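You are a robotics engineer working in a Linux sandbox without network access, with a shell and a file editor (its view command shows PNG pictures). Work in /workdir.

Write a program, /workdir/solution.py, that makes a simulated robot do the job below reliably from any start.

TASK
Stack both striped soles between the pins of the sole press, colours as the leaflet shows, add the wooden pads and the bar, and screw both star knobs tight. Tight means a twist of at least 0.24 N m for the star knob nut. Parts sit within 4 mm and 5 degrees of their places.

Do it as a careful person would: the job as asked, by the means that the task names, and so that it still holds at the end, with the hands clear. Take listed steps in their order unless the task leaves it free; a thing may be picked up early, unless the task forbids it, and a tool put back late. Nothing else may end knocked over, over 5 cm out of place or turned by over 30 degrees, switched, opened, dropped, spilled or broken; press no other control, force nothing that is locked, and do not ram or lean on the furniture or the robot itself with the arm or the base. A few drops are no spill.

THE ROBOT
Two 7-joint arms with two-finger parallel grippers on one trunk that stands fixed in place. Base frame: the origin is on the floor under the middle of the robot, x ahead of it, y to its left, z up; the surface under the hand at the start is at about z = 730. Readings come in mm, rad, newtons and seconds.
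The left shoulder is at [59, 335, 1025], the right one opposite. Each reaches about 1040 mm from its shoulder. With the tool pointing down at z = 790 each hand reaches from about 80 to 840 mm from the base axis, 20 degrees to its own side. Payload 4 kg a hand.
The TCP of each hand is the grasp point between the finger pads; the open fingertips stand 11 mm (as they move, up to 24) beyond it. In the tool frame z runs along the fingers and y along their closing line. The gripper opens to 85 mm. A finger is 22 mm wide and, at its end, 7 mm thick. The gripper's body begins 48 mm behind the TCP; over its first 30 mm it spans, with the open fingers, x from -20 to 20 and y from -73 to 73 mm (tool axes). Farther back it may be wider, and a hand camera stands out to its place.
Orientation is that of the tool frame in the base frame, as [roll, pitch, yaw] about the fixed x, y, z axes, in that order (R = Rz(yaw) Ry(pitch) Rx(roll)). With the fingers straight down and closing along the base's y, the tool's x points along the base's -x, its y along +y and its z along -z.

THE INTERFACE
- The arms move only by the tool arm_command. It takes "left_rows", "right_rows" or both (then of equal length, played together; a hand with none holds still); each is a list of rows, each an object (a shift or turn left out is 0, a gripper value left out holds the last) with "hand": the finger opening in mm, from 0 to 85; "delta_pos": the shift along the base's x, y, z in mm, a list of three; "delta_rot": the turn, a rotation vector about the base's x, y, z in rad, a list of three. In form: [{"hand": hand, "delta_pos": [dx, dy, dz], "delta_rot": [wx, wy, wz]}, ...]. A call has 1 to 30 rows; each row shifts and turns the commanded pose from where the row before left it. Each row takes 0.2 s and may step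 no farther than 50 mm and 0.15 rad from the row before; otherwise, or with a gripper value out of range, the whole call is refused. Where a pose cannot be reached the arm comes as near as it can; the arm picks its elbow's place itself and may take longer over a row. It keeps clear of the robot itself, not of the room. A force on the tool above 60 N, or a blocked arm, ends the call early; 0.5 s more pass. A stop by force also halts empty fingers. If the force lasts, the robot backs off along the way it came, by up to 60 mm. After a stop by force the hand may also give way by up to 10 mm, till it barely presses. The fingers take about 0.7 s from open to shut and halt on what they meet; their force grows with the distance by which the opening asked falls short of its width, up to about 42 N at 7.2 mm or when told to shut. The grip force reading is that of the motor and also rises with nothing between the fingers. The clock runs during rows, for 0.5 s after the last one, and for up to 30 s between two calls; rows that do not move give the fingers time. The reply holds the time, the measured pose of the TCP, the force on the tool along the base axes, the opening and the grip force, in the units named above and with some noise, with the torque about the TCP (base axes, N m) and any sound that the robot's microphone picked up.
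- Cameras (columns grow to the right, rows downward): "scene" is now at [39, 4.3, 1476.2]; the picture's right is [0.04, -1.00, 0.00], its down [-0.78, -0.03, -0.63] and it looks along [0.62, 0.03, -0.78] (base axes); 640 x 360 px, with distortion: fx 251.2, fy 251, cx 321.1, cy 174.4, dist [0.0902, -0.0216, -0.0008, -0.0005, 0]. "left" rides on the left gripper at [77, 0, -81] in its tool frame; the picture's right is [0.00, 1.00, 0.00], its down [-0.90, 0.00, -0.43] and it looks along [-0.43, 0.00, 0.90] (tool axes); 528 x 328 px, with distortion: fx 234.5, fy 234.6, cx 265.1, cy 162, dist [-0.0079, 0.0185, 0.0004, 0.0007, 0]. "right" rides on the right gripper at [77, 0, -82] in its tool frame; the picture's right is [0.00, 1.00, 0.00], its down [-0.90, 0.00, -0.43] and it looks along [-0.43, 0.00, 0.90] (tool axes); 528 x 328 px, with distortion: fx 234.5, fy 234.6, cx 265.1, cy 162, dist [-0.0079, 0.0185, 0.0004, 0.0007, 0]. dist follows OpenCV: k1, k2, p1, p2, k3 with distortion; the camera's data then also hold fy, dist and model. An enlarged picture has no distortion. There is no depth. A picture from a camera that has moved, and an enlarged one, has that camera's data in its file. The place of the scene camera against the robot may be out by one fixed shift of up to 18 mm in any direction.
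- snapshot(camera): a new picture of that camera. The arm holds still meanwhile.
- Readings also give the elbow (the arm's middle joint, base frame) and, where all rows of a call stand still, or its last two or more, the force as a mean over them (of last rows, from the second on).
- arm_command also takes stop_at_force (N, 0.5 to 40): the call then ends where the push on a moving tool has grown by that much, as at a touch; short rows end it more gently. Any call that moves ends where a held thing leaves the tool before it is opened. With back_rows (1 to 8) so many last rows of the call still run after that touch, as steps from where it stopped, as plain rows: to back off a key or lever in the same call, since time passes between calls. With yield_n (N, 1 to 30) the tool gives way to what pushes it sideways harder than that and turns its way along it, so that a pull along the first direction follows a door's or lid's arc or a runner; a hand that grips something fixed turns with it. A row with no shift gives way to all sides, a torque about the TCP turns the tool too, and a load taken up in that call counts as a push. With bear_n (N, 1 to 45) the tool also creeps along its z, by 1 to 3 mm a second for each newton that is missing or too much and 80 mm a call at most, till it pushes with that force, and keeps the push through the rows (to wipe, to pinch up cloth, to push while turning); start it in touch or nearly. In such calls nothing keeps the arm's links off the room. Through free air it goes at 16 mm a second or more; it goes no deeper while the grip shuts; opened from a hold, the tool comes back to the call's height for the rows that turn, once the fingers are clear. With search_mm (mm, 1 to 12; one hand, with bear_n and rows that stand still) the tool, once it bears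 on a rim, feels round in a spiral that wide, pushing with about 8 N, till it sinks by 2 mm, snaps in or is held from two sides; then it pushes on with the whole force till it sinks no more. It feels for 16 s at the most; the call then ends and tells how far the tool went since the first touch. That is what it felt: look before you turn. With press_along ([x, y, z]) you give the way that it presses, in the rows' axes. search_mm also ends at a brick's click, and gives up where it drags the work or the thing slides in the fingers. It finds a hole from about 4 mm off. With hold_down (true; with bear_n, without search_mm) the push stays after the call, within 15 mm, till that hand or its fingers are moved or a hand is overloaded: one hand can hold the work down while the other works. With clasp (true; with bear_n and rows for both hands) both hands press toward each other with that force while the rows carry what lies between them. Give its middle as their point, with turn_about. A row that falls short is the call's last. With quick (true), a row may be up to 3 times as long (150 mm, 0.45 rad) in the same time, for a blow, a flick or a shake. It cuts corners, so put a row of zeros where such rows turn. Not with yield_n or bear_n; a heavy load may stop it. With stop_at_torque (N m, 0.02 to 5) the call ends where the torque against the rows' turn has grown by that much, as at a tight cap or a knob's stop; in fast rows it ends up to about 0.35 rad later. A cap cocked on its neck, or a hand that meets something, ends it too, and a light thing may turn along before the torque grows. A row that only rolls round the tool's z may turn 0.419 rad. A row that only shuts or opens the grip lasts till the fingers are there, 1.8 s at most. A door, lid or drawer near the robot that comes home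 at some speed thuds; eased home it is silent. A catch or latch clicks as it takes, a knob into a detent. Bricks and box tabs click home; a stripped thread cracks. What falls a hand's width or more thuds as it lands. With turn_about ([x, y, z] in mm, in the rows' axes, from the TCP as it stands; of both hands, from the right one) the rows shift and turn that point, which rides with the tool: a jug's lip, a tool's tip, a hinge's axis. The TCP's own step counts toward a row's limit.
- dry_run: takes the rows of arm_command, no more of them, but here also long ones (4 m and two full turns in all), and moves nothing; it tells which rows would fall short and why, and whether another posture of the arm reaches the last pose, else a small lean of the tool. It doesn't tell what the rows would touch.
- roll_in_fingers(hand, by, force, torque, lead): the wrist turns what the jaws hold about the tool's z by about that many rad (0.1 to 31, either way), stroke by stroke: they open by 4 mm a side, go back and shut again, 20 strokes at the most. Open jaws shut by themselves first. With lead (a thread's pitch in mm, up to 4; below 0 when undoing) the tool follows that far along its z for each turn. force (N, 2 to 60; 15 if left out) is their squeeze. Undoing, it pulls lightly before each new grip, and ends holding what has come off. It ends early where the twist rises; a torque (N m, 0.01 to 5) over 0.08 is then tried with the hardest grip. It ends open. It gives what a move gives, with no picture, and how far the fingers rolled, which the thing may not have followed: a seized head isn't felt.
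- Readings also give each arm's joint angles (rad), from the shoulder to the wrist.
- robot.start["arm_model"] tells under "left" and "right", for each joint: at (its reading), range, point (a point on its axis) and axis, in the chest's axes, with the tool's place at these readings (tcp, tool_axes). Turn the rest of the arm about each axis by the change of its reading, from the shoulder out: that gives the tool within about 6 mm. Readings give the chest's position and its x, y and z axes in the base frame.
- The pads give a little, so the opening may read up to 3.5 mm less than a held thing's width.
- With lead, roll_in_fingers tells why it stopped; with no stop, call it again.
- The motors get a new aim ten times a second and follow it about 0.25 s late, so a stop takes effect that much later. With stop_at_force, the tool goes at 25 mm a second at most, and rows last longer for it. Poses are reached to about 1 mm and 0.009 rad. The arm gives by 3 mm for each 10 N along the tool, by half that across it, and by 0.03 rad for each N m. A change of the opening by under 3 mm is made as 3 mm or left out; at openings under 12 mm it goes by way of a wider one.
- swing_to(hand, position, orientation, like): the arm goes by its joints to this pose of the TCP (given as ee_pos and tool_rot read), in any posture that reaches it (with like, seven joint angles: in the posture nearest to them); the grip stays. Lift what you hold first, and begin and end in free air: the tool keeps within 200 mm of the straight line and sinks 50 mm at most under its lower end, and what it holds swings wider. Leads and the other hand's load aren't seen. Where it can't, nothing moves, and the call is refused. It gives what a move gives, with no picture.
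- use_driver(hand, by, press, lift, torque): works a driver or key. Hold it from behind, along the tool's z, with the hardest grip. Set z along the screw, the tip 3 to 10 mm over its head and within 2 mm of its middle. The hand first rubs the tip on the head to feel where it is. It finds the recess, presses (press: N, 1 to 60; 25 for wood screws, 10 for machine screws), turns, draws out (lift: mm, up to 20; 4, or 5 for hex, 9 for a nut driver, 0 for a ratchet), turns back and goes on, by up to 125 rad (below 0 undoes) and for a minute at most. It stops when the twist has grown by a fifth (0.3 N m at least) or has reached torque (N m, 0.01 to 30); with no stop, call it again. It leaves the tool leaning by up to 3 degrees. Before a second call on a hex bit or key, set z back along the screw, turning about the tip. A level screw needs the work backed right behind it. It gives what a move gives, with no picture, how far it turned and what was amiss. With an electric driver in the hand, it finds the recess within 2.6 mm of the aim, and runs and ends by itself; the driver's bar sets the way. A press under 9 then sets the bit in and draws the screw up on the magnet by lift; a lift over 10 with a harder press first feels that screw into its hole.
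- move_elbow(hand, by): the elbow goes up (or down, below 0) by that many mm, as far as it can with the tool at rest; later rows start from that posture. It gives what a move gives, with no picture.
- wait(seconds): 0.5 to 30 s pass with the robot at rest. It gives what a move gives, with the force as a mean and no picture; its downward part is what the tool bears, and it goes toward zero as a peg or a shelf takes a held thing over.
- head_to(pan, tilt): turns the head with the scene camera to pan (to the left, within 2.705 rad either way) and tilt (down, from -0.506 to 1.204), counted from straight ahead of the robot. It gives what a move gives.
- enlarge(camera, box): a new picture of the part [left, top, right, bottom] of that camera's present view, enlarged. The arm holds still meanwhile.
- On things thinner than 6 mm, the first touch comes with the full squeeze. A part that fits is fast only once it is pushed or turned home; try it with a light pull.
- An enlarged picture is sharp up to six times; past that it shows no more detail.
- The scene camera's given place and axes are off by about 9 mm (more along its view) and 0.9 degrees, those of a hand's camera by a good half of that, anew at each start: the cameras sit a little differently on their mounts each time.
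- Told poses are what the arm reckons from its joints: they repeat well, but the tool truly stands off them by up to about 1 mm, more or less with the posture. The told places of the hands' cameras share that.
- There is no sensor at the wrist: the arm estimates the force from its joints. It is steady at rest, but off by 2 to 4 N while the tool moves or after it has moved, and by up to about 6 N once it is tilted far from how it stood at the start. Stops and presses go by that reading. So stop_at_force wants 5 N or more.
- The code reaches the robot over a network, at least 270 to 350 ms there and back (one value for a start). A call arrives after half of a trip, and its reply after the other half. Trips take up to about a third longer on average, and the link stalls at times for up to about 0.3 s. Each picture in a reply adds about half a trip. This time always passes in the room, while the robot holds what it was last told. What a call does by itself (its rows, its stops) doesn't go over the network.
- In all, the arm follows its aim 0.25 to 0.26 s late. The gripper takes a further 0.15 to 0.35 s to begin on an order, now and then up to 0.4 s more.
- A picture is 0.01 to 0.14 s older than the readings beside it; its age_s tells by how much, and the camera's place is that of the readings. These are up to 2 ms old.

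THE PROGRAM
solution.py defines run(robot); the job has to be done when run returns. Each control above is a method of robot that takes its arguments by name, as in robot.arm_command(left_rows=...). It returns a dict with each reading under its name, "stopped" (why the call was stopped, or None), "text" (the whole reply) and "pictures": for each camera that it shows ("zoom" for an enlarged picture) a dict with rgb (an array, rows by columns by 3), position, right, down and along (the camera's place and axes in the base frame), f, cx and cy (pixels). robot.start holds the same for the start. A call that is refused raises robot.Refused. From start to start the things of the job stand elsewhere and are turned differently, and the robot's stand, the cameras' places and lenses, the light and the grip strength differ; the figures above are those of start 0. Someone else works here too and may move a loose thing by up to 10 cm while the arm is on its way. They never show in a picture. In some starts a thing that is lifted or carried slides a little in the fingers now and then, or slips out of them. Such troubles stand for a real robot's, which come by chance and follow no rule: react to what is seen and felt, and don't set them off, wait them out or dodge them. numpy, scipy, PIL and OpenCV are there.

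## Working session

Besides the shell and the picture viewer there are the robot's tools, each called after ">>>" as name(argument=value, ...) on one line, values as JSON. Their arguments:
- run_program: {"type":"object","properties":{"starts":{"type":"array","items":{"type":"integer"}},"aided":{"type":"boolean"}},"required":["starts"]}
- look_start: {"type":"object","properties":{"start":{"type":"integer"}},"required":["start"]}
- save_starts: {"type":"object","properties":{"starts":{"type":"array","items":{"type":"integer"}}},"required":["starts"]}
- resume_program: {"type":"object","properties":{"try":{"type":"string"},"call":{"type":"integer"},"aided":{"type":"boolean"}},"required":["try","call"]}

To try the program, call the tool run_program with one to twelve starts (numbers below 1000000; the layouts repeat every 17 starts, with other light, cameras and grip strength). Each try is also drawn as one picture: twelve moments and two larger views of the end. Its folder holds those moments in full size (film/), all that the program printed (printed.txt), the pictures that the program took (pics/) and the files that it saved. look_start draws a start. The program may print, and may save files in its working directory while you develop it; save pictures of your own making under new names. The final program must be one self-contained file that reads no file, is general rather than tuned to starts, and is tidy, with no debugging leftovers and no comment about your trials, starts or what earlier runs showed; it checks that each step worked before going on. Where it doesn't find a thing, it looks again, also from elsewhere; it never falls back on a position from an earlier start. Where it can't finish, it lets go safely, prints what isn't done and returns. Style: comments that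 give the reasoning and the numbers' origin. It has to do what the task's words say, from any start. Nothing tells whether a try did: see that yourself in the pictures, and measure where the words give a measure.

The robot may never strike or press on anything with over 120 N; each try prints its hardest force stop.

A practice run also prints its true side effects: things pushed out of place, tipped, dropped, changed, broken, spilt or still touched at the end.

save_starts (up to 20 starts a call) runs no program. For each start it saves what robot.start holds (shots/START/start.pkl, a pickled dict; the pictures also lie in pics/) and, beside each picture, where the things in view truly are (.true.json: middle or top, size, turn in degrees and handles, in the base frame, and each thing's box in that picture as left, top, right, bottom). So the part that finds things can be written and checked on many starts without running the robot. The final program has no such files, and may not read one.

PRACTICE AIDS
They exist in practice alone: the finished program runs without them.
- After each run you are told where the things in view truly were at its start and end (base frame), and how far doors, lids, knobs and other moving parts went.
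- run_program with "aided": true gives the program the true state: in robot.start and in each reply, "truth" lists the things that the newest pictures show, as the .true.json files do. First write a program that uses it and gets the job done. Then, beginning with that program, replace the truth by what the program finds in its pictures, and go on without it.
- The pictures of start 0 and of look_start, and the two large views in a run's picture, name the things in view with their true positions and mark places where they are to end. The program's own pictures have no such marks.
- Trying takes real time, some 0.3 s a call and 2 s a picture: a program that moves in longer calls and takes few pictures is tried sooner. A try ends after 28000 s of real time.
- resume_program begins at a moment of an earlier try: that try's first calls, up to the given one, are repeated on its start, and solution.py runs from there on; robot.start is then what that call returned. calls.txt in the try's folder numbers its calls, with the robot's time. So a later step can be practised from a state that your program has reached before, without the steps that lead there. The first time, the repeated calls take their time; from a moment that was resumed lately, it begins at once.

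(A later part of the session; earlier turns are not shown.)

```bash
cd /workdir; cat dev/d_job.py
```

```text
# -------------------------------------------------------------------------------- the job

TRAVEL_HEIGHT = STUD_HEIGHT + 18  # over the plate, for the fingertips and what they carry
ATTEMPTS = 8
AMPLE_TWIST = TIGHT + 0.35  # the rest is for the knob's rubbing on the bar, as read at the wrist
# How far a guess may be off, as (xy, z, tilt, yaw), for a thing that lies flat at a known height,
# that lies about so, that has fallen, and that is held.
FLAT, LYING = (6.0, 0.03, 0.0005, 0.1), (6.0, 6.0, 0.1, 0.1)
FALLEN, HELD = (8.0, 15.0, 0.25, 0.15), (4.0, 3.0, 0.1, 0.05)


@dataclass(eq=False)
class Part:
    name: str
    thing: Thing
    side: int  # the side of the press that it belongs to; 0 for the middle
    seat: np.ndarray  # its final pose in the press's frame
    entry: float  # the height over the plate at which it meets its pins or studs
    pose: np.ndarray = None  # where it was last seen
    lost: bool = True  # whether it has to be sought anew
    arm: Arm = None  # the arm that put it in
    tried: tuple = ()  # the holds that it has been taken with
    done: bool = False


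# hold: the tool's pose in the thing's frame; roll: what the pick adds; seat: as that arm reckons.
Grip = namedtuple("Grip", "arm hold roll seat")
# What a hand has taken, where that lay, and how it is held.
Load = namedtuple("Load", "arm part home hold")


def parts_in_order():
    parts, top = [], 0.0
    for colour in COLOURS + ("wood",):
        things = {side: sole_part(side, colour) for side in (1, -1)}
        top += things[1].height
        parts += [Part(thing.name, thing, side, shift(0, side * SOLE_Y, top), PIN_HEIGHT)
                  for side, thing in things.items()]
    top += BAR_HEIGHT
    parts.append(Part("bar", BAR, 0, shift(z=top), STUD_HEIGHT))
    return parts + [Part(name, KNOB, side, shift(0, side * STUD_Y, top + KNOB_HEIGHT), STUD_HEIGHT)
                    for name, side in (("left knob", 1), ("right knob", -1))]


def opening_for(thing):
    """6 mm to spare at each finger: enough for the aim, and clear of the things next to it."""
    return thing.handle.width + 12


def alike(thing):
    """The turns about its own axis that leave the thing as it was."""
    return [turn(z=angle) for angle in np.arange(0, 2 * np.pi - 0.01, thing.period)]


def turned_like(thing, pose, other):
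    """Of the poses that look alike, the one that is turned most nearly as the other."""
    return min((pose @ same for same in alike(thing)), key=lambda each: np.linalg.norm(difference(other, each)[3:]))


def apart(thing, a, b):
    """The greatest distance of a point of the thing between two poses: sideways, and in height."""
    steps = apply(turned_like(thing, a, b), thing.edges[:, POINT]) - apply(b, thing.edges[:, POINT])
    sideways = steps.mean(0, keepdims=True) if thing is KNOB else steps  # its turn is of no account
    return np.linalg.norm(sideways[:, :2], axis=1).max(), abs(steps[:, 2]).max()


def holds(thing):
    """Every way to hold the thing, as (cost, hold, roll); upright and in the middle costs nothing."""
    handle = thing.handle
    tip, open_tip = fingertip(handle.shut or handle.width), fingertip(opening_for(thing))
    for flip, lean, roll, offset in product((0, np.pi), handle.leans, handle.rolls, handle.offsets):
        # The lowest corner of the tips stays at the handle's depth, however the hand is tilted.
        lift = 11 * np.sin(abs(lean)) + max(
            (opening_for(thing) / 2 + 7.5) * np.sin(abs(roll)) - (tip - open_tip), 0)
        tips = handle.place @ turn(z=flip) @ shift(offset, 0, lift)
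        hold = tips @ DOWN @ turn(y=lean) @ shift(z=-tip)
        yield 4 * abs(lean) + 25 * abs(roll) + abs(offset) / 20, hold, tips @ turn(x=roll) @ inverse(tips)


class Job:
    def __init__(self, robot):
        self.robot = robot
        self.arms = [Arm(robot, side) for side in (1, -1)]
        self.parts = parts_in_order()
        self.scene_cast = colour_cast(robot.start["pictures"]["scene"])
        self.scene_camera = None  # in the press's frame
        self.press = None
        self.load = None

    def park(self, but=None):
        for arm in self.arms:
            if arm is not but:
                arm.park()

    def over(self, tool, z):
        """The tool's pose, raised so that what is at height z under it clears the studs."""
        return raised(tool, max(self.press[2, 3] + TRAVEL_HEIGHT - z, 15))

    # ---- finding

    def scene(self, camera, points):
        return View(enlarged(self.robot, "scene", camera, points), camera, self.scene_cast)

    def find_press(self):
        """Finds the press with the scene camera, and then places all three cameras by it."""
        self.park()
        z = TABLE_Z + PLATE_HEIGHT
        for pan in (0.0, 0.4, -0.4):
            self.robot.head_to(pan=pan, tilt=0.9)
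            camera = camera_pose(self.robot.snapshot(camera="scene")["pictures"]["scene"])
            middle = turn(z=pan) @ shift(610, 0, z)
            view = self.scene(camera, apply(middle, list(product((-210, 210), (-300, 300), [0]))))
            found = seek(view, PRESS, [middle], 250, (8, 8, 0.015, 0.1))
            if found.support:  # seen so obliquely, the plate's front edge misleads; its white lines do not
                view = self.scene(camera, around(PRESS, found.pose, 25))
                found = fit([view], PRESS_LINES, found.pose, (8, 15, 0.015, 0.05))
            if found.support >= GOOD_SUPPORT:
                break
        else:
            raise Setback("the press is not in view")
        self.scene_camera = inverse(found.pose) @ camera
        for arm in self.arms:
            arm.calibrate(shift(*found.pose[:2, 3], z) @ turn(z=yaw_of(found.pose)))
            arm.park()
        self.press = self.arms[0].press

    def twins(self, part):
        """A box round the other knob, so that it is not taken for this one."""
        return [around(other.thing, other.pose, 0) for other in self.parts
                if other.thing is part.thing and other is not part and not other.lost]

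    def survey(self, parts):
        """Looks for the parts with the scene camera: each on its own side first, then everywhere."""
        self.park()
        camera, pictures = self.press @ self.scene_camera, {}
        for part in parts:
            home = 0 if part.thing is KNOB else part.side
            for area in sorted((0, 1, -1), key=lambda area: abs(area - home)):
                middle = self.press @ shift(y=area * 320)  # the rests stand about so far aside
                if area not in pictures:
                    corners = apply(middle, list(product((-290, 290), (-270, 270), [0])))
                    pictures[area] = enlarged(self.robot, "scene", camera, corners)
                view = View(pictures[area], camera, self.scene_cast, self.twins(part))
                top = raised(middle, part.thing.height - (0 if area else PLATE_HEIGHT))
                found = seek(view, part.thing, [top], 280, (6.0, 4.0, 0.03, 0.1))
                if found.support >= GOOD_SUPPORT:
                    part.pose, part.lost = found.pose, False
                    break

    def overlook(self, part, point):
        """Looks for the part round a point with a hand camera; it may lie askew on other things."""
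        arm = self.arms[0 if point[1] > 0 else 1]
        self.park(but=arm)
        ground = shift(point[0], point[1], self.press[2, 3])
        arm.move(arm.viewpoint(ground[:3, 3], 270), opening=85)
        view = arm.look(apply(ground, list(product((-180, 180), (-180, 180), [0]))), self.twins(part))
        level = [raised(ground, part.thing.height + z) for z in (-6, 18, 42)]
        askew = [raised(ground, 25) @ turn(tilt * np.cos(way), tilt * np.sin(way))
                 for tilt in (0.3, 0.6) for way in np.arange(6) * np.pi / 3]
        found = seek(view, part.thing, level + askew, 130, FALLEN)
        if found.support >= GOOD_SUPPORT:
            part.pose, part.lost = found.pose, False

    def find(self, part):
        """Round the place where it was last, then from the head, then all over the table."""
        if part.pose is not None:
            self.overlook(part, part.pose[:3, 3])
        if part.lost:
            self.survey([part])
        for y, x in product((0, 200, -200, 400, -400), (-110, 90)):
            if part.lost:
                self.overlook(part, apply(self.press, [x, y, 0]))
        if part.lost:
            raise Failure(f"the {part.name} is nowhere to be seen")

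    def look_at(self, arm, part, radius):
        """Updates the pose of a part under the hand; returns how far it is from where it was."""
        thing, guess = part.thing, part.pose
        view = arm.look(around(thing, guess, radius), self.twins(part))
        # On the slats, which are as high as the plate, or on the table.
        heights = [arm.press[2, 3] + thing.height - drop for drop in (0, PLATE_HEIGHT)]
        found = fit([view], thing, guess, LYING)
        if found.support < CLEAR_SUPPORT:
            planes = [guess] + [shift(*guess[:2, 3], z) for z in heights]
            found = best_of([found, seek(view, thing, planes, radius, LYING)])
        if found.support < GOOD_SUPPORT:
            part.lost = True
            raise Setback("it is not where it was")
        found = fit([view], thing, turned_like(thing, found.pose, guess), LYING, reach=2.5)
        # One picture gives the height only to a few mm; if the part lies flat, the surface gives it.
        z = min(heights + [(arm.press @ part.seat)[2, 3]], key=lambda z: abs(found.pose[2, 3] - z))
        level = raised(levelled(found.pose), z - found.pose[2, 3])
        if apart(thing, found.pose, level)[1] < 10:
            flat = fit([view], thing, level, FLAT, reach=3)
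            if flat.support >= max(found.support - 0.12, GOOD_SUPPORT):
                found = flat
        part.pose = found.pose
        return max(apart(thing, part.pose, guess))

    # ---- picking

    def grips(self, part):
        """Every arm and hold that reach both the part and its seat, as (cost, grip)."""
        thing = part.thing
        for arm, (cost, hold, roll), same in product(self.arms, holds(thing), alike(thing)):
            pick = part.pose @ same @ roll @ hold
            if not arm.reaches(pick):
                continue
            cost += sum(np.allclose(same @ hold, earlier) for earlier in part.tried)
            for seat in (arm.press @ part.seat @ other for other in alike(thing)):
                place = self.over(seat @ same @ hold, seat[2, 3] - thing.height)
                if arm.reaches(place):
                    effort = 0.3 * (abs(arm.wrist_turn(pick)) + abs(arm.wrist_turn(place)))
                    yield cost + effort + (arm.side == -part.side), Grip(arm, same @ hold, same @ roll @ same.T, seat)

    def obstacles(self, press, near):
        """Points on the press and on the parts, as far as they are within a hand's reach of `near`."""
        tops = np.vstack([apply(press, press_tops())] + [
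            apply(part.pose, part.thing.edges[::2, POINT]) for part in self.parts if not part.lost])
        return columns(tops[np.linalg.norm((tops - near[:3, 3])[:, :2], axis=1) < 150])

    def choose_grip(self, part):
        """The cheapest grip, counting in what it lacks of 5 mm of room round the open hand."""
        at_part, at_seat = (self.obstacles(self.press, pose) for pose in (part.pose, self.press @ part.seat))
        boxes = hand_boxes(opening_for(part.thing))
        best, least = None, np.inf
        for cost, grip in sorted(self.grips(part), key=lambda option: option[0]):
            if cost >= least:
                break
            room = min(most_room(boxes, part.pose @ grip.roll @ grip.hold, at_part)[0],
                       clearance(boxes, grip.seat @ grip.hold, at_seat)[0])
            cost += 0.25 * max(5 - room, 0) ** 2 + 10 * (room < 0.5)
            if cost < least:
                best, least = grip, cost
        if best is None:
            part.lost = True
            raise Setback("it lies out of reach")
        return best

    def approach(self, part):
        """Brings a hand over the part, until a look confirms the pose that the grip was chosen for."""
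        for allowed in (5, 10, 10, 10):
            grip = self.choose_grip(part)
            self.park(but=grip.arm)
            above = self.over(part.pose @ grip.roll @ grip.hold, part.pose[2, 3] - part.thing.height)
            grip.arm.move(grip.arm.drawn_in(above), opening=opening_for(part.thing))
            if self.look_at(grip.arm, part, 110) < allowed and grip.arm.reaches(part.pose @ grip.roll @ grip.hold):
                return grip
        raise Setback("it does not lie still")

    @staticmethod
    def reach_round(arm, goal, height):
        """Lowers the open fingers round a thing; after a touch, once more a little to each side."""
        for aside in (0.0, 1.2, -1.2):
            aim = goal @ shift(y=aside)
            if aside:
                arm.move(raised(aim, height + 5))
            short = arm.feel(aim)
            if short <= 3:
                if short:  # the tips stand on what the thing lies on, and shutting pushes them out further
                    arm.move(raised(arm.pose, 2))
                return
        raise Setback("the fingers met something")

    def pick(self, part, grip):
        arm, thing = grip.arm, part.thing
        arm.move(raised(part.pose @ grip.roll @ grip.hold, thing.height + 14), step=20)
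        if self.look_at(arm, part, 25) > 8:
            raise Setback("it has moved")
        _, goal = most_room(hand_boxes(opening_for(thing)), part.pose @ grip.roll @ grip.hold,
                            self.obstacles(arm.press, part.pose))
        self.reach_round(arm, goal, thing.height)
        arm.grip(thing.handle.shut)
        home = goal @ inverse(grip.hold)  # it gives way to the shutting fingers
        self.load = Load(arm, part, home, inverse(home) @ arm.pose)
        self.check_held()
        if arm.feel(raised(arm.pose, 12), force=20):
            raise Setback("it does not come along")
        arm.move(arm.drawn_in(self.over(arm.pose, part.pose[2, 3] - thing.height + 12)), step=20)
        self.check_held()

    def check_held(self):
        if not self.load.arm.holds(self.load.part.thing):
            raise Setback("the fingers do not hold it")

    # ---- placing

    def look_in_hand(self, hold):
        """Fits the held part, which may have slid from that hold; returns the fit and the new hold."""
        self.check_held()
        arm, part = self.load.arm, self.load.part
        thing = squeezed(part.thing, arm.gap)
        views = [arm.look(around(thing, arm.pose @ inverse(hold), 15))]
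        guess = arm.pose @ inverse(hold)
        if thing is BAR:  # its ends are out of the hand camera's view
            views.append(self.scene(arm.press @ self.scene_camera, around(thing, guess, 30)))
        # Between flat pads a thing can slide and tip about the closing line, but not roll. Only the
        # bar may stay askew there, when a rolled hand has taken it.
        locked = np.cross(hold[:3, 1], [0, 0, 1]) * (thing is not BAR)
        found = fit(views, thing, guess, HELD, locked=locked)
        if found.support < CLEAR_SUPPORT:
            tips = arm.pose @ shift(z=fingertip(arm.gap))
            slides = [tips @ shift(x, 0, z) @ turn(y=pitch) @ inverse(tips) @ guess
                      for x, z, pitch in product((-10, 0, 10), (0, 5), np.linspace(-0.3, 0.3, 5))]
            others = best_of(fit(views, thing, slid, HELD, locked=locked) for slid in slides)
            if others.support > found.support + 0.08:
                found = others
        pose = fit(views, thing, found.pose, HELD, reach=2.5, locked=locked).pose
        return Fit(pose, found.support), inverse(pose) @ arm.pose

    def line_up(self, part, grip):
        """Brings the held part to 5 mm over its pins or studs; returns how it is held."""
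        arm, hold, seat = grip.arm, grip.hold, grip.seat
        bottom = seat[2, 3] - part.thing.height
        arm.move(self.over(seat @ hold, bottom), step=25)
        hover = raised(seat, arm.press[2, 3] + part.entry + 5 - bottom)
        for attempt in range(7):
            found, hold = self.look_in_hand(hold)
            if found.support < GOOD_SUPPORT:
                raise Setback("it cannot be made out in the fingers")
            self.load = self.load._replace(hold=hold)
            aside, height = apart(part.thing, found.pose, hover)
            # The joints stick by half a millimetre; the tapers and chamfers catch 1.6 mm and more.
            if aside < 0.7 + 0.15 * attempt and height < 2.5:
                return hold
            if aside > 3 or tilt_of(found.pose) > 0.05:  # set it right before it goes lower
                arm.move(self.over(seat @ hold, bottom), step=15)
            arm.feel(hover @ hold, step=5)
        raise Setback("it cannot be lined up")

    def place(self, part, grip):
        arm, seat = grip.arm, grip.seat
        hold = self.line_up(part, grip)
        # If the fingertips reach below the part, they land first; it then drops that little.
        tips = corners_of((-11, -arm.gap / 2, 0), (11, arm.gap / 2, fingertip(arm.gap)))
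        below = -part.thing.height - apply(hold, tips)[:, 2].min()
        arm.feel(raised(seat, max(below + 0.5, 0)) @ hold)
        # Foam that catches on a pin turns in the fingers with too little force to be felt.
        caught = arm.press[2, 3] + part.entry - (seat[2, 3] - part.thing.height)
        found, _ = self.look_in_hand(hold)
        if found.support >= GOOD_SUPPORT and apart(part.thing, found.pose, seat)[1] > 0.7 * caught:
            raise Setback("it does not go down")
        self.let_go(arm, part.thing)
        arm.move(self.over(arm.pose, seat[2, 3] - part.thing.height + 45), step=20)
        part.pose = seat
        self.look_at(arm, part, 25)
        if not self.is_seated(arm, part):
            raise Setback("it does not sit in its place")

    def let_go(self, arm, thing):
        arm.grip(opening_for(thing))
        self.load = None
        arm.feel(raised(arm.pose, 20), force=15, step=5)

    @staticmethod
    def is_seated(arm, part):
        aside, height = apart(part.thing, part.pose, arm.press @ part.seat)
        return aside < 3 and height < 4  # the task allows 4 mm

    # ---- the knobs

    def set_on_stud(self, part, grip):
        arm, on_thread = grip.arm, raised(grip.seat, THREAD_LENGTH)
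        hold = self.line_up(part, grip)
        if arm.feel(on_thread @ hold, step=2) > 3:  # it stands on the stud's rim
            arm.command([{}] * 3, bear_n=10, search_mm=4)
        arm.command([{}] * 3, bear_n=6)
        if max(apart(KNOB, self.look_in_hand(hold)[0].pose, on_thread)) > 4.5:
            raise Setback("it does not go onto the stud")
        part.pose, self.load = on_thread, None

    def knob_grip(self, part, heading=0.0):
        """The tool's pose round a knob on its stud, with the wrist so far from its middle."""
        position = apply(part.pose @ KNOB.handle.place, [0, 0, fingertip(KNOB.handle.width)])
        return hand_pose(position, 0, 0, part.arm.bearing(hand_pose(position, 0, 0, 0)) + heading)

    def reach_knob(self, part):
        arm, grip = part.arm, self.knob_grip(part)
        if distance(arm.pose, grip) > 5:
            self.park(but=arm)
            arm.move(raised(grip, 40), opening=opening_for(KNOB))
            if arm.feel(grip) > 3:
                raise Setback("the fingers met something")

    @staticmethod
    def see_knob(part):
        seat = part.arm.press @ part.seat
        view = part.arm.look(around(KNOB, part.pose, 20))
        found = seek(view, KNOB, [seat, raised(seat, THREAD_LENGTH)], 10, LYING)
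        if found.support < GOOD_SUPPORT:
            raise Setback("it cannot be made out on its stud")
        return found.pose

    def leave_knob(self, part):
        """Lets go and looks; returns how far the knob stands over its place."""
        arm = part.arm
        self.let_go(arm, KNOB)
        height = (self.see_knob(part) - arm.press @ part.seat)[2, 3]
        arm.rise(arm.pose[2, 3] + 40)
        return height

    def run_down(self, part):
        """Screws a knob down to half a turn over the bar, and no further.

        The studs stand outside the pads: a knob that goes on by itself levers the other end of
        the bar up by six times as much, over the thread that the other knob needs.
        """
        seat = part.arm.press @ part.seat
        self.reach_knob(part)
        depth, _ = part.arm.screw(part.pose[2, 3] - seat[2, 3] - STUD_PITCH / 2)
        part.pose = raised(part.pose, -depth)
        height = self.leave_knob(part)
        if height > 4:  # the picture gives it to 2 mm
            part.pose = raised(seat, height - 2)
            raise Setback("it has not gone down the thread")

    def try_knob(self, part):
        """Twists a knob slowly with the hardest grip; returns how far it turned and the twist.

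        The reading holds up to 0.15 N m of the joint's own friction, hence the idle steps in the
        same direction. From 0.5 to 0.8 N m on the jaws slip and chatter, so the twist that counts
        is the highest that was read twice.
        """
        arm = part.arm

        def step(angle):
            arm.command([{"delta_rot": [0.0, 0.0, -angle]}, {}])
            return arm.twist

        arm.move(self.knob_grip(part, heading=0.3), opening=opening_for(KNOB))
        idle = np.mean([step(0.02) for _ in range(4)][1:])
        arm.grip(0)
        before = self.see_knob(part)
        twists = [0.0, 0.0]
        # The arm gives by 0.03 rad for each N m: against a stop, a step adds 0.4 N m at the most.
        while len(twists) < 16 and sorted(twists)[-2] < AMPLE_TWIST:
            twists.append(step(0.012 if twists[-1] < AMPLE_TWIST else 0.0) - idle)
        turned = wrapped(yaw_of(before) - yaw_of(self.see_knob(part)), KNOB.period)
        arm.grip(opening_for(KNOB))
        return turned, sorted(twists)[-2]

    def tighten(self, part):
        """Screws on till a measured twist no longer turns the knob; returns whether it had to be turned.

        The wrist's own stop is not proof enough: the reading's scatter sets it off, too.
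        """
        part.pose = part.arm.press @ part.seat
        self.reach_knob(part)
        for attempt in range(ATTEMPTS):
            turned, twist = self.try_knob(part)
            if turned < 0.05 and twist > 1.25 * TIGHT:  # the pictures give the turn to 0.01 rad
                break
            if turned > 0.1:
                part.arm.screw(2.0)
        else:
            raise Setback(f"it does not get tight; its twist is {twist:.2f} N m")
        if abs(self.leave_knob(part)) > 4:
            raise Setback("it is not in its place")
        print(f"The {part.name} holds a twist of {twist:.2f} N m.")
        return attempt > 0

    # ---- the whole

    def put_back(self):
        """Lays what a hand holds where it came from, and notes where the part is to be sought."""
        arm, part, home, hold = self.load
        back = raised(home, 1) @ hold
        if arm.holds(part.thing) and distance(arm.pose, back) > 3:
            stuck = arm.feel(self.over(arm.pose, arm.pose[2, 3] - fingertip(arm.gap)), force=25, step=5)
            if not stuck and not arm.command(arm.rows_to(raised(back, arm.pose[2, 3] - back[2, 3]), 25)):
                arm.feel(back, step=4)
        part.pose, part.lost = arm.pose @ inverse(hold), distance(arm.pose, back) > 15
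        self.let_go(arm, part.thing)

    def recover(self):
        """Empties both hands and takes them up."""
        if self.load:
            self.put_back()
        for arm in self.arms:
            if arm.squeezes:
                arm.grip(min(arm.gap + 12, 85))
            arm.rise(TABLE_Z + PLATE_HEIGHT + TRAVEL_HEIGHT + 25)

    def put_in(self, part):
        if part.lost:
            self.find(part)
        grip = self.approach(part)
        part.arm, part.tried = grip.arm, part.tried + (grip.hold,)
        if part.thing is KNOB:
            self.pick(part, grip)
            self.set_on_stud(part, grip)
        elif not self.is_seated(grip.arm, part):  # it may have fallen into its place
            self.pick(part, grip)
            self.place(part, grip)

    def persist(self, name, step, *arguments):
        for _ in range(ATTEMPTS):
            try:
                return step(*arguments)
            except Setback as setback:
                print(f"The {name}: {setback}.")
                self.recover()
        raise Failure(f"the {name} failed {ATTEMPTS} times")

    def add(self, part):
        self.persist(part.name, self.put_in, part)
        if part.thing is KNOB:
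            self.persist(part.name, self.run_down, part)
        else:
            part.done = True

    def do(self):
        self.persist("press", self.find_press)
        self.persist("survey", self.survey, self.parts)
        for part in self.parts:
            self.add(part)
        # Each knob tips the bar under the other one: take turns till one is found tight as it is.
        left, right = self.parts[-2:]
        for knob, other in ((right, left), (left, right)) * 3:
            knob.done = False
            turned = self.persist(knob.name, self.tighten, knob)
            knob.done = True
            if other.done and not turned:
                break


def run(robot):
    job = Job(robot)
    try:
        job.do()
    except (Failure, Setback, robot.Refused) as reason:
        print(f"Stopped: {reason}.")
    try:
        job.recover()
        job.park()
    except (Setback, robot.Refused) as reason:
        print(f"The hands are not parked: {reason}.")
    print("Not done:", ", ".join(part.name for part in job.parts if not part.done) or "nothing")
```

```bash
cd /workdir; cat dev/c_arm.py; cat dev/e_debug.py; cat dev/f_extra.py; cat dev/build.sh dev/sum.sh
```

```text
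# ------------------------------------------------------------------------------------- arms

class Setback(Exception):
    """A step did not work; it can be begun anew after another look."""


class Failure(Exception):
    """The job cannot be finished."""


DOWN = turn(x=np.pi)  # fingers down, the camera on the side of +x
SHOULDER = np.array([59.0, 335.0, 1025.0])
WRIST_BEHIND_TCP = 309.5  # from the arm model, as is the stretched arm's 735 mm to the wrist
WRIST_REACH = 724.0
WRIST_TURN = 2.8  # the last joint ends at 3.05
# Elbow up and the last joint near its middle; the left arm's joints count as the right one's mirrored.
PARK_JOINTS = [-0.4, 0.2, -0.1, 1.8, 0.0, 1.1, 0.0]
# The hand as boxes, measured in the hand camera's pictures. A finger and its links: the half width
# along x, from and to how far outward of the pad's face, from and to how far back from the tip.
FINGER = ((11, 0, 7.5, 0, 38), (8, 7, 14, 18, 40), (12, 0, 34, 38, 50), (12, 0, 46, 50, 90), (20, -5, 15, 47, 80))
PALM = ((-24, -37, -90), (24, 37, -47))
HAND_CAMERA = ((49, -28, -110), (105, 28, -54))  # round a 42 mm cube that stands askew


def hand_pose(position, lean_x, lean_y, heading):
    return shift(*position) @ turn(lean_x, lean_y) @ turn(z=heading) @ DOWN


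def attitude(pose):
    """The counterpart of hand_pose: the hand's lean about the base's x and y, and its heading."""
    x, y, z = pose[:3, 2]
    lean = np.array([y, -x]) / np.sinc(np.arccos(np.clip(-z, -1, 1)) / np.pi)
    return np.r_[lean, yaw_of(turn(*-lean) @ pose)]


def fingertip(gap):
    """How far the tips stand beyond the TCP: they swing on links, from 11 mm open to 24 mm shut."""
    return np.sqrt(57.15 ** 2 - (gap / 2 - 4.9) ** 2) - 32.4


def gripper_boxes(gap):
    """The fingers and the palm in the tool frame, each box as its lowest and its highest corner."""
    tip = fingertip(gap)
    return [np.sort([(-half_width, side * (gap / 2 + inner), tip - front),
                     (half_width, side * (gap / 2 + outer), tip - back)], axis=0)
            for side in (1, -1) for half_width, inner, outer, front, back in FINGER] + [np.array(PALM)]


def hand_boxes(gap):
    return gripper_boxes(gap) + [np.array(HAND_CAMERA)]


def columns(tops):
    """Points, 5 mm apart, all the way from the tops down to the table."""
    points = np.vstack([tops - [0, 0, depth] for depth in np.arange(0, tops[:, 2].max() - TABLE_Z, 5)])
    return points[points[:, 2] > TABLE_Z]


def clearance(boxes, tool, points, asides=(0.0,)):
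    """How close the hand's boxes come to the points, for each shift of it along the closing line."""
    local = apply(inverse(tool), points)
    least = np.full(len(asides), np.inf)
    for low, high in boxes:
        near = local[((low - 10 < local) & (local < high + 10)).all(1)]
        near = near - np.outer(asides, [0, 1, 0])[:, None]
        gaps = np.linalg.norm(near - np.clip(near, low, high), axis=2)
        least = np.minimum(least, gaps.min(1, initial=np.inf))
    return least


def most_room(boxes, tool, points):
    """The room round the hand and its pose, moved off centre if it has less than 4 mm.

    The bar may lie only 10 mm from the plate, and a finger is 7.5 mm thick.
    """
    asides = np.linspace(-5, 5, 21)
    rooms = clearance(boxes, tool, points, asides)
    best = np.argmax(np.minimum(rooms, 4) - 0.01 * abs(asides))
    return rooms[best], tool @ shift(y=asides[best])


class Arm:
    """One arm with its camera, and where the press stands as this arm reckons."""

    def __init__(self, robot, side):
        self.robot, self.side, self.name = robot, side, "left" if side > 0 else "right"
        self.shoulder = SHOULDER * [1, side, 1]
        self.reading = robot.start
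        self.pose = self.told_pose()
        picture = robot.start["pictures"][self.name]
        self.cast = colour_cast(picture)
        self.mount = self.told_mount = inverse(self.pose) @ camera_pose(picture)
        self.press = None
        self.parked = False

    def told_pose(self):
        pose = shift(*self.reading[self.name + "_ee_pos"])
        pose[:3, :3] = Rotation.from_euler("xyz", self.reading[self.name + "_tool_rot"]).as_matrix()
        return pose

    @property
    def gap(self):
        return self.reading[self.name + "_finger_gap"]

    @property
    def joints(self):
        return np.array(self.reading[self.name + "_joint angles"])

    @property
    def twist(self):
        """The torque against a clockwise turn, seen from above."""
        return self.reading[self.name + "_ft_torque"][2]

    @property
    def squeezes(self):
        return self.reading[self.name + "_finger_force"] > 1.5

    def holds(self, thing):
        """Foam may leave the gap that was asked for, as does air; the grip force tells them apart."""
        handle = thing.handle
        return self.squeezes and (handle.shut or handle.width) - 4 < self.gap < handle.width + 4

    def to_wrist(self, pose):
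        return apply(pose, [0, 0, -WRIST_BEHIND_TCP]) - self.shoulder

    def bearing(self, pose):
        x, y, _ = self.to_wrist(pose)
        return np.arctan2(y, x)

    def wrist_turn(self, pose):
        """About the last joint's angle: the hand's heading against that of the arm."""
        return wrapped(attitude(pose)[2] - self.bearing(pose))

    def reaches(self, pose):
        return np.linalg.norm(self.to_wrist(pose)) < WRIST_REACH and abs(self.wrist_turn(pose)) < WRIST_TURN

    def drawn_in(self, pose):
        """The pose, shifted toward the shoulder if it would stretch the arm out."""
        x, y, z = self.to_wrist(pose)
        excess = max(1 - np.sqrt((WRIST_REACH + 4) ** 2 - z ** 2) / np.hypot(x, y), 0)
        return shift(-excess * x, -excess * y) @ pose

    def rows_to(self, goal, step):
        """A straight way with gentle ends, turning the way round that the wrist allows."""
        start = self.pose
        change = attitude(goal) - attitude(start)
        wound = -self.side * self.joints[6]  # tells on which side of half a turn the wrist stands
        wound += wrapped(self.wrist_turn(start) - wound)
        change[2] = self.wrist_turn(goal) - wound + self.bearing(goal) - self.bearing(start)
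        length = max(distance(start, goal) / step, np.linalg.norm(change) / 0.13)
        count = int(length) + 3 if length > 1 else 1
        speeds = np.minimum(np.minimum(np.arange(count), np.arange(count)[::-1]) + 1, 3)
        way = [start] + [self.drawn_in(hand_pose((start + share * (goal - start))[:3, 3],
                                                 *attitude(start) + share * change))
                         for share in np.cumsum(speeds) / speeds.sum()]
        return [{"delta_pos": (after - before)[:3, 3].tolist(),
                 "delta_rot": rotvec(after @ inverse(before)).tolist()} for before, after in zip(way, way[1:])]

    def command(self, rows, **options):
        """Returns why the rows were stopped, or None."""
        self.parked = False
        for first in range(0, len(rows), 30):
            self.reading = self.robot.arm_command(**{self.name + "_rows": rows[first:first + 30]}, **options)
            if self.reading["stopped"]:
                break
        self.pose = self.told_pose()
        return self.reading["stopped"]

    def move(self, goal, step=42.0, opening=None):
        """Through free air, with at most `step` mm in a row."""
        rows = self.rows_to(goal, step)
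        if opening is not None:
            rows[0]["hand"] = opening
        stopped = self.command(rows)
        if stopped or distance(self.pose, goal) > 5:
            raise Setback(f"the {self.name} arm did not arrive ({stopped or 'out of reach'})")
        self.pose = goal

    def feel(self, goal, force=8.0, step=3.0):
        """Slowly, stopping at a touch; returns how many mm were left to go then.

        The force reading is off by up to 4 N on the move, so 8 N is a touch for sure. The stop
        comes 0.25 s late, which at 3 mm a row adds about 12 N.
        """
        if self.command(self.rows_to(goal, step), stop_at_force=force):
            return distance(self.pose, goal)
        self.pose = goal
        return 0.0

    def grip(self, opening):
        self.command([{"hand": opening}])

    def screw(self, depth):
        """Screws a knob down by so many mm, or till the twist rises; returns the mm and whether it rose."""
        done = 0.0
        for _ in range(8):  # a call makes about two turns
            angle = min((depth - done) / STUD_PITCH * 2 * np.pi, 31)
            if angle < 0.3:
                break
            self.reading = self.robot.roll_in_fingers(hand=self.name, by=angle, lead=STUD_PITCH, torque=0.4)
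            self.pose = self.told_pose()
            done += self.reading["fingers rolled"] / (2 * np.pi) * STUD_PITCH
            if self.reading["stopped"]:
                return done, True
        return done, False

    def rise(self, z):
        if self.pose[2, 3] < z:
            self.command(self.rows_to(self.drawn_in(raised(self.pose, z - self.pose[2, 3])), 20.0))

    def park(self):
        """Beside the work, where the arm hides nothing from the scene camera."""
        if self.parked:
            return
        goal = hand_pose((380, self.side * 500, 990), 0, 0, self.side * 0.4)
        self.rise(TABLE_Z + 130)
        if abs(self.joints - PARK_JOINTS)[[0, 2, 4]].max() > 1.3:  # a posture that rows would not undo
            self.swing(goal)
        self.move(goal)
        self.parked = True

    def swing(self, goal):
        try:
            self.reading = self.robot.swing_to(
                hand=self.name, position=goal[:3, 3].tolist(), like=PARK_JOINTS,
                orientation=Rotation.from_matrix(goal[:3, :3]).as_euler("xyz").tolist())
            self.pose = self.told_pose()
        except self.robot.Refused:
            print(f"The {self.name} arm keeps its posture.")

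    def look(self, points, blockers=()):
        picture = enlarged(self.robot, self.name, self.pose @ self.mount, points)
        # The camera's told place is steadier than the TCP's reading.
        self.pose = camera_pose(picture) @ inverse(self.told_mount)
        fingers = [apply(self.pose, corners_of(*box)) for box in gripper_boxes(self.gap)]
        return View(picture, self.pose @ self.mount, self.cast, fingers + list(blockers))

    def viewpoint(self, point, away, heading=0.0, sideways=0.0, inward=0.0):
        """A pose with the point in the picture's middle, leaning inward as far as the reach needs."""
        x, y, _ = point - self.shoulder
        for lean in np.arange(inward, 1.0, 0.05):
            facing = turn(z=np.arctan2(y, x)) @ turn(sideways, -lean, 0) @ turn(z=heading) @ DOWN
            # The fingers stand in the picture's lower half: aim a little below the point.
            pose = shift(*point - apply(facing @ self.mount, [0, -0.12 * away, away])) @ facing
            if self.reaches(pose):
                return pose
        raise Setback(f"the {self.name} arm cannot look at {np.round(point)}")

    def calibrate(self, press):
        """Finds the camera's true mount and the press from views with the hand turned and tilted.

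        The mount is off by up to 7 mm. That error turns with the hand, while the press stands
        still; the turns show it sideways, the tilts along the hand.
        """
        views = ((0, 0, 0), (1.5, 0, 0), (0.5, 0.5, 0), (-0.5, -0.5, 0), (-1.5, 0, 0), (0, 0, 0.6))
        told_mounts, sightings = [], []
        for heading, sideways, inward in views:
            self.move(self.viewpoint(press[:3, 3], 235, heading, sideways, inward), opening=85)
            told = self.told_pose()
            view = self.look(around(PRESS, press, 35))
            told_mounts.append(difference(self.told_mount, inverse(told) @ self.pose @ self.told_mount))
            found = seek(view, PRESS, [press], 40, (8, 8, 0.03, 0.05))
            if found.support >= PRESS_SUPPORT:
                press = levelled(found.pose)
                sightings.append((view.pose @ inverse(self.mount) @ self.told_mount, inverse(view.pose) @ found.pose))
        if len(sightings) < len(views) - 1:
            raise Setback(f"the {self.name} camera does not make out the press")
        press[2, 3] = TABLE_Z + PLATE_HEIGHT

        def misfit(steps):
            # Weights: the scatter of one view, the mount's told error, and a level press on the table.
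            errors = [difference(stepped(press, steps[6:]), stepped(camera, steps[:6]) @ seen)
                      / [0.3, 0.3, 0.5, 0.004, 0.004, 0.002] for camera, seen in sightings]
            return np.r_[np.ravel(errors), steps / [5, 5, 5, 0.01, 0.01, 0.01, 50, 50, 1, 0.002, 0.002, 1]]

        steps = least_squares(misfit, np.zeros(12), loss="soft_l1", x_scale=([1] * 3 + [0.005] * 3) * 2).x
        self.told_mount = stepped(self.told_mount, np.median(told_mounts, 0))
        self.mount, self.press = stepped(self.told_mount, steps[:6]), stepped(press, steps[6:])
        self.pose = self.told_pose()




# ================= DEBUG =================
import pickle, time, traceback
np.set_printoptions(suppress=True, precision=1, linewidth=220)
DBG = dict(fits=[], n=0, truth=None, t=0, calls=0, overlay=0)
def pp(T): return 'None' if T is None else '%s %s' % (T[:3, 3], np.degrees(rotvec(T)).round(2).tolist())
class Spy:
    def __init__(s, robot): s._r = robot; s.start = robot.start; s.Refused = robot.Refused
    def __getattr__(s, name):
        f = getattr(s._r, name)
        def g(**kw):
            r = f(**kw); DBG['calls'] += 1
            if 't' in r: DBG['t'] = r['t']
            if r.get('truth') is not None and r.get('pictures'): DBG['truth'] = r['truth']
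            if r.get('stopped'): print('   STOP call', DBG['calls'], name, r['stopped'])
            if name == 'roll_in_fingers': print('   ROLL', kw, {k: v for k, v in r.items() if not k.startswith(('left', 'right', 'chest', 'text', 'truth', 'pictures', 'head', 'stops'))}, r[kw['hand'] + '_ee_pos'], r[kw['hand'] + '_joint angles'][6])
            extra = {k: v for k, v in r.items() if not k.startswith(('left', 'right', 'chest', 'text', 'truth', 'pictures', 'head', 'stops', 'stopped', 'fingers', 'strokes')) and k != 't' and 'times' not in k}
            if extra and 'taken' not in extra: print('   EXTRA call', DBG['calls'], extra)
            return r
        return g
_fit = fit
def fit(views, thing, guess, spread, reach=6.0, **k):
    f = _fit(views, thing, guess, spread, reach, **k); DBG['fits'].append((views, thing, f)); return f
def overlay(views, thing, pose, tag):
    for k, v in enumerate(views):
        im = cv2.resize(v.rgb.clip(0, 255).astype(np.uint8)[:, :, ::-1], None, fx=2, fy=2)
        im[cv2.resize(v.free, None, fx=2, fy=2) < .5] //= 2
        if pose is not None:
            for u in (v.project(apply(pose, thing.edges[:, :3])) * 2 + .5): cv2.circle(im, tuple(np.round(u * 16).astype(int).clip(-1e6, 1e6).astype(int).tolist()), 16, (0, 0, 255), -1, cv2.LINE_AA, 4)
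        cv2.imwrite('o%03d_%s%s.jpg' % (DBG['calls'], tag, 'abc'[k] if k else ''), im)
def true_near(thing, pose):
    key = {'bar': 'bar', 'knob': 'knob', 'pad': 'pad'}.get(thing.name.split()[-1]) or thing.name.split()[1]
    c = [t for t in DBG['truth'] or [] if key in t['name']]
    if not c or pose is None: return ''
    mid = apply(pose, [0, 0, -thing.height / 2]); t = min(c, key=lambda t: np.linalg.norm(mid - t['centre']))
    return 'err %s true yaw %s tilt %s' % (mid - t['centre'], t.get('yaw'), t.get('tilt'))
def wrap(cls, name, after):
    f = getattr(cls, name)
    def g(self, *a, **k):
        DBG['fits'] = []; t = time.process_time()
        try: r = f(self, *a, **k)
        except Setback: after(self, a, None, time.process_time() - t, True); raise
        after(self, a, r, time.process_time() - t, False); return r
    setattr(cls, name, g)
def after_look(tag):
    def a(self, args, r, cpu, failed):
        if not DBG['fits']: return
        arm, part = (self.load.arm, self.load.part) if tag == 'hand' else (args[0].arm, args[0]) if tag == 'knob' else args[:2]
        if tag == 'hand': views, thing, f = DBG['fits'][-1]; f = r[0]
        elif failed or tag == 'knob': views, thing, f = max(DBG['fits'], key=lambda x: x[2].support)
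        else: views, thing, f = next(x for x in DBG['fits'][::-1] if x[2].pose is part.pose)
        if tag == 'look' and not failed and DBG['fits'][-1][2] is f and len(DBG['fits']) > 2: print('      free', pp(DBG['fits'][-2][2].pose), '%.2f' % DBG['fits'][-2][2].support)
        print('  [%d t%.0f] %s %s%s sup %.2f n%d' % (DBG['calls'], DBG['t'], tag, thing.name, ' FAILED' * failed, f.support, len(DBG['fits'])), pp(f.pose), true_near(thing, f.pose),
              ('| hold %s gap %.1f f %.1f' % (pp(r[1] @ DOWN), arm.gap, arm.reading[arm.name + '_finger_force']) if tag == 'hand' and r is not None else ''), '| seat', difference(arm.press @ part.seat, f.pose)[:3])
        overlay(views, thing, f.pose, tag)
        if failed or f.support < 0.8:
            pickle.dump(dict(views=[(v.rgb.astype(np.float16), v.pose, v.f, v.centre, v.free > .5) for v in views], name=thing.name, fits=[x[2].pose for x in DBG['fits']], tool=arm.pose, gap=arm.gap), open('v%03d.pkl' % DBG['calls'], 'wb'))
    return a
wrap(Job, 'look_at', after_look('look')); wrap(Job, 'look_in_hand', after_look('hand')); wrap(Job, 'leave_knob', after_look('knob'))
def after_cal(self, a, r, cpu, failed):
    print('CAL', self.name, 'mount err', difference(self.told_mount, self.mount) * [1, 1, 1, 1e3, 1e3, 1e3], 'press', pp(self.press), 'cpu %.1f' % cpu, self.reading[self.name + '_joint angles'])
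    by = {}
    for v, th, f in DBG['fits']: by.setdefault(id(v[0]), []).append((v, f))
    for l in by.values():
        v, f = max(l, key=lambda x: x[1].support)
        print('    sup', [round(float(x[1].support), 2) for x in l], '' if failed else difference(self.press, v[0].pose @ inverse(self.told_mount) @ self.mount @ inverse(v[0].pose) @ f.pose) * [1, 1, 1, 1e3, 1e3, 1e3])
wrap(Arm, 'calibrate', after_cal)
def after_survey(self, a, r, cpu, failed):
    print('SURVEY cpu %.1f' % cpu)
    for p in a[0]:
        fs = sorted([round(float(f.support), 2) for v, th, f in DBG['fits'] if th is p.thing], reverse=True)
        print('   ', p.thing.name, pp(p.pose), fs[:6])
wrap(Job, 'survey', after_survey)
def after_overlook(self, a, r, cpu, failed):
    part = a[0]
    if not DBG['fits']: print('OVERLOOK', part.thing.name, a[1], 'nothing'); return
    views, thing, f = max(DBG['fits'], key=lambda x: x[2].support)
    print('OVERLOOK [%d]' % DBG['calls'], thing.name, a[1], 'sup %.2f n%d' % (f.support, len(DBG['fits'])), pp(f.pose), true_near(thing, f.pose), 'cpu %.1f' % cpu); overlay(views, thing, f.pose, 'over')
wrap(Job, 'overlook', after_overlook)
_try = Job.try_knob
def try_knob(self, part):
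    arm = part.arm; log = []; cmd = arm.command; DBG['fits'] = []
    def c(rows, **k): r = cmd(rows, **k); log.append(round(arm.twist, 2)); return r
    arm.command = c
    try: t = _try(self, part)
    finally: del arm.command
    print('   TWIST [%d] %s turned %.3f twist %.2f' % (DBG['calls'], part.name, *t), log[1:5], log[6:-1], ['%.2f' % x[2].support for x in DBG['fits']], true_near(KNOB, part.pose)); return t
Job.try_knob = try_knob
def after_grip(self, a, g, cpu, failed):
    if g: print('GRIP', a[0].thing.name, g.arm.name, 'hold', pp(g.hold @ DOWN), 'roll', np.degrees(rotvec(g.roll)), 'cpu %.1f' % cpu, g.arm.reading[g.arm.name + '_joint angles'])
wrap(Job, 'choose_grip', after_grip)
_rr = Job.reach_round
def reach_round(arm, goal, height):
    print('      reach', pp(goal @ DOWN), 'aside %.1f' % DBG['aside'][0], 'room %.1f' % DBG['aside'][1]); _rr(arm, goal, height)
Job.reach_round = staticmethod(reach_round)
_mr = most_room
def most_room(boxes, tool, points):
    r = _mr(boxes, tool, points); DBG['aside'] = difference(tool, r[1])[1], r[0]; return r
def save_state(job, name):
    pickle.dump(dict(arms=[{k: v for k, v in a.__dict__.items() if k not in ('robot', 'reading')} for a in job.arms], parts=[(p.pose, p.done, p.lost) for p in job.parts],
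                     job={k: v for k, v in job.__dict__.items() if k not in ('robot', 'arms', 'parts', 'load')}, pics=job.robot.start['pictures']), open(name, 'wb'))
_add = Job.add
def add(self, part):
    if part.done: return
    print('== %s at call %d t %.0f' % (part.name, DBG['calls'], DBG['t'])); save_state(self, 's%03d.pkl' % DBG['calls']); _add(self, part)
Job.add = add
_run = run
def run(robot):
    spy = Spy(robot)
    try:
        if RESUME:
            s = pickle.load(open(RESUME, 'rb')); spy.start = dict(robot.start, pictures=s['pics']); DBG['calls'] = int(RESUME[-7:-4])
            def resumed(job):
                job.__dict__.update(s['job'])
                for a, d in zip(job.arms, s['arms']): a.__dict__.update(d)
                for p, d in zip(job.parts, s['parts']): p.pose, p.done, p.lost = (d + (False,))[:3]
                Job.survey, survey = (lambda j, p: setattr(Job, 'survey', survey)), Job.survey
            Job.find_press = resumed
        _run(spy)
    except Exception: print(traceback.format_exc())

    if 'truth' in robot.start:
        spy.snapshot(camera='scene'); print('FINAL', [(t['name'].split()[0], t['centre'], t.get('yaw'), t.get('tilt')) for t in DBG['truth'] if any(k in t['name'] for k in ('layer', 'pad', 'bar', 'knob'))])
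    print('\n'.join(' ' * 199 for _ in range(9)))
    print('END calls', DBG['calls'], 't', DBG['t'], 'cpu', time.process_time())

_do = Job.do
def do(self):
    _do(self)
    print('EXTRA job done at call', DBG['calls'], 't', DBG['t'])
    for part in self.parts[-2:][::-1]:
        arm = part.arm
        self.reach_knob(part)
        def step(angle):
            arm.command([{"delta_rot": [0.0, 0.0, angle]}, {}]); return round(arm.twist, 2)
        idle = [step(0.02) for _ in range(4)]
        arm.grip(0); log = [round(arm.twist, 2)]; y0 = yaw_of(self.see_knob(part))
        for k in range(3):
            log += [step(0.004 * (k + 1) ** 2) for _ in range(8)]
            log.append('turn %.3f' % wrapped(yaw_of(self.see_knob(part)) - y0, KNOB.period))
        print('EXTRA undo', part.name, idle, log)
        arm.command([{"delta_rot": [0.0, 0.0, 0.14]}] * 12)
        self.let_go(arm, KNOB); arm.rise(arm.pose[2, 3] + 40)
Job.do = do
#!/bin/bash
# build.sh [final | path of state pickle to resume from]
cd /workdir
cat dev/a_things.py dev/b_vision.py dev/c_arm.py dev/d_job.py > solution.py
if [ "$1" != final ]; then cat dev/e_debug.py >> solution.py; [ -f dev/f_extra.py ] && cat dev/f_extra.py >> solution.py; if [ -n "$1" ]; then echo "RESUME = '/workdir/$1'" >> solution.py; else echo "RESUME = None" >> solution.py; fi; fi
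python -m pyflakes solution.py 2>/dev/null; python -c "exec(open('solution.py').read())"
#!/bin/bash
# short summary of runs given by number
cd /workdir
for n in "$@"; do for d in runs/${n}_*; do echo "##### $d"; grep -E "^The |^Stopped|^Not done|^END|^FINAL|TWIST|Traceback|Error|STOP|OVERLOOK|FAILED|EXTRA|^CAL" $d/printed.txt | grep -v "twist at the wrist" | cut -c1-700; done; done
```

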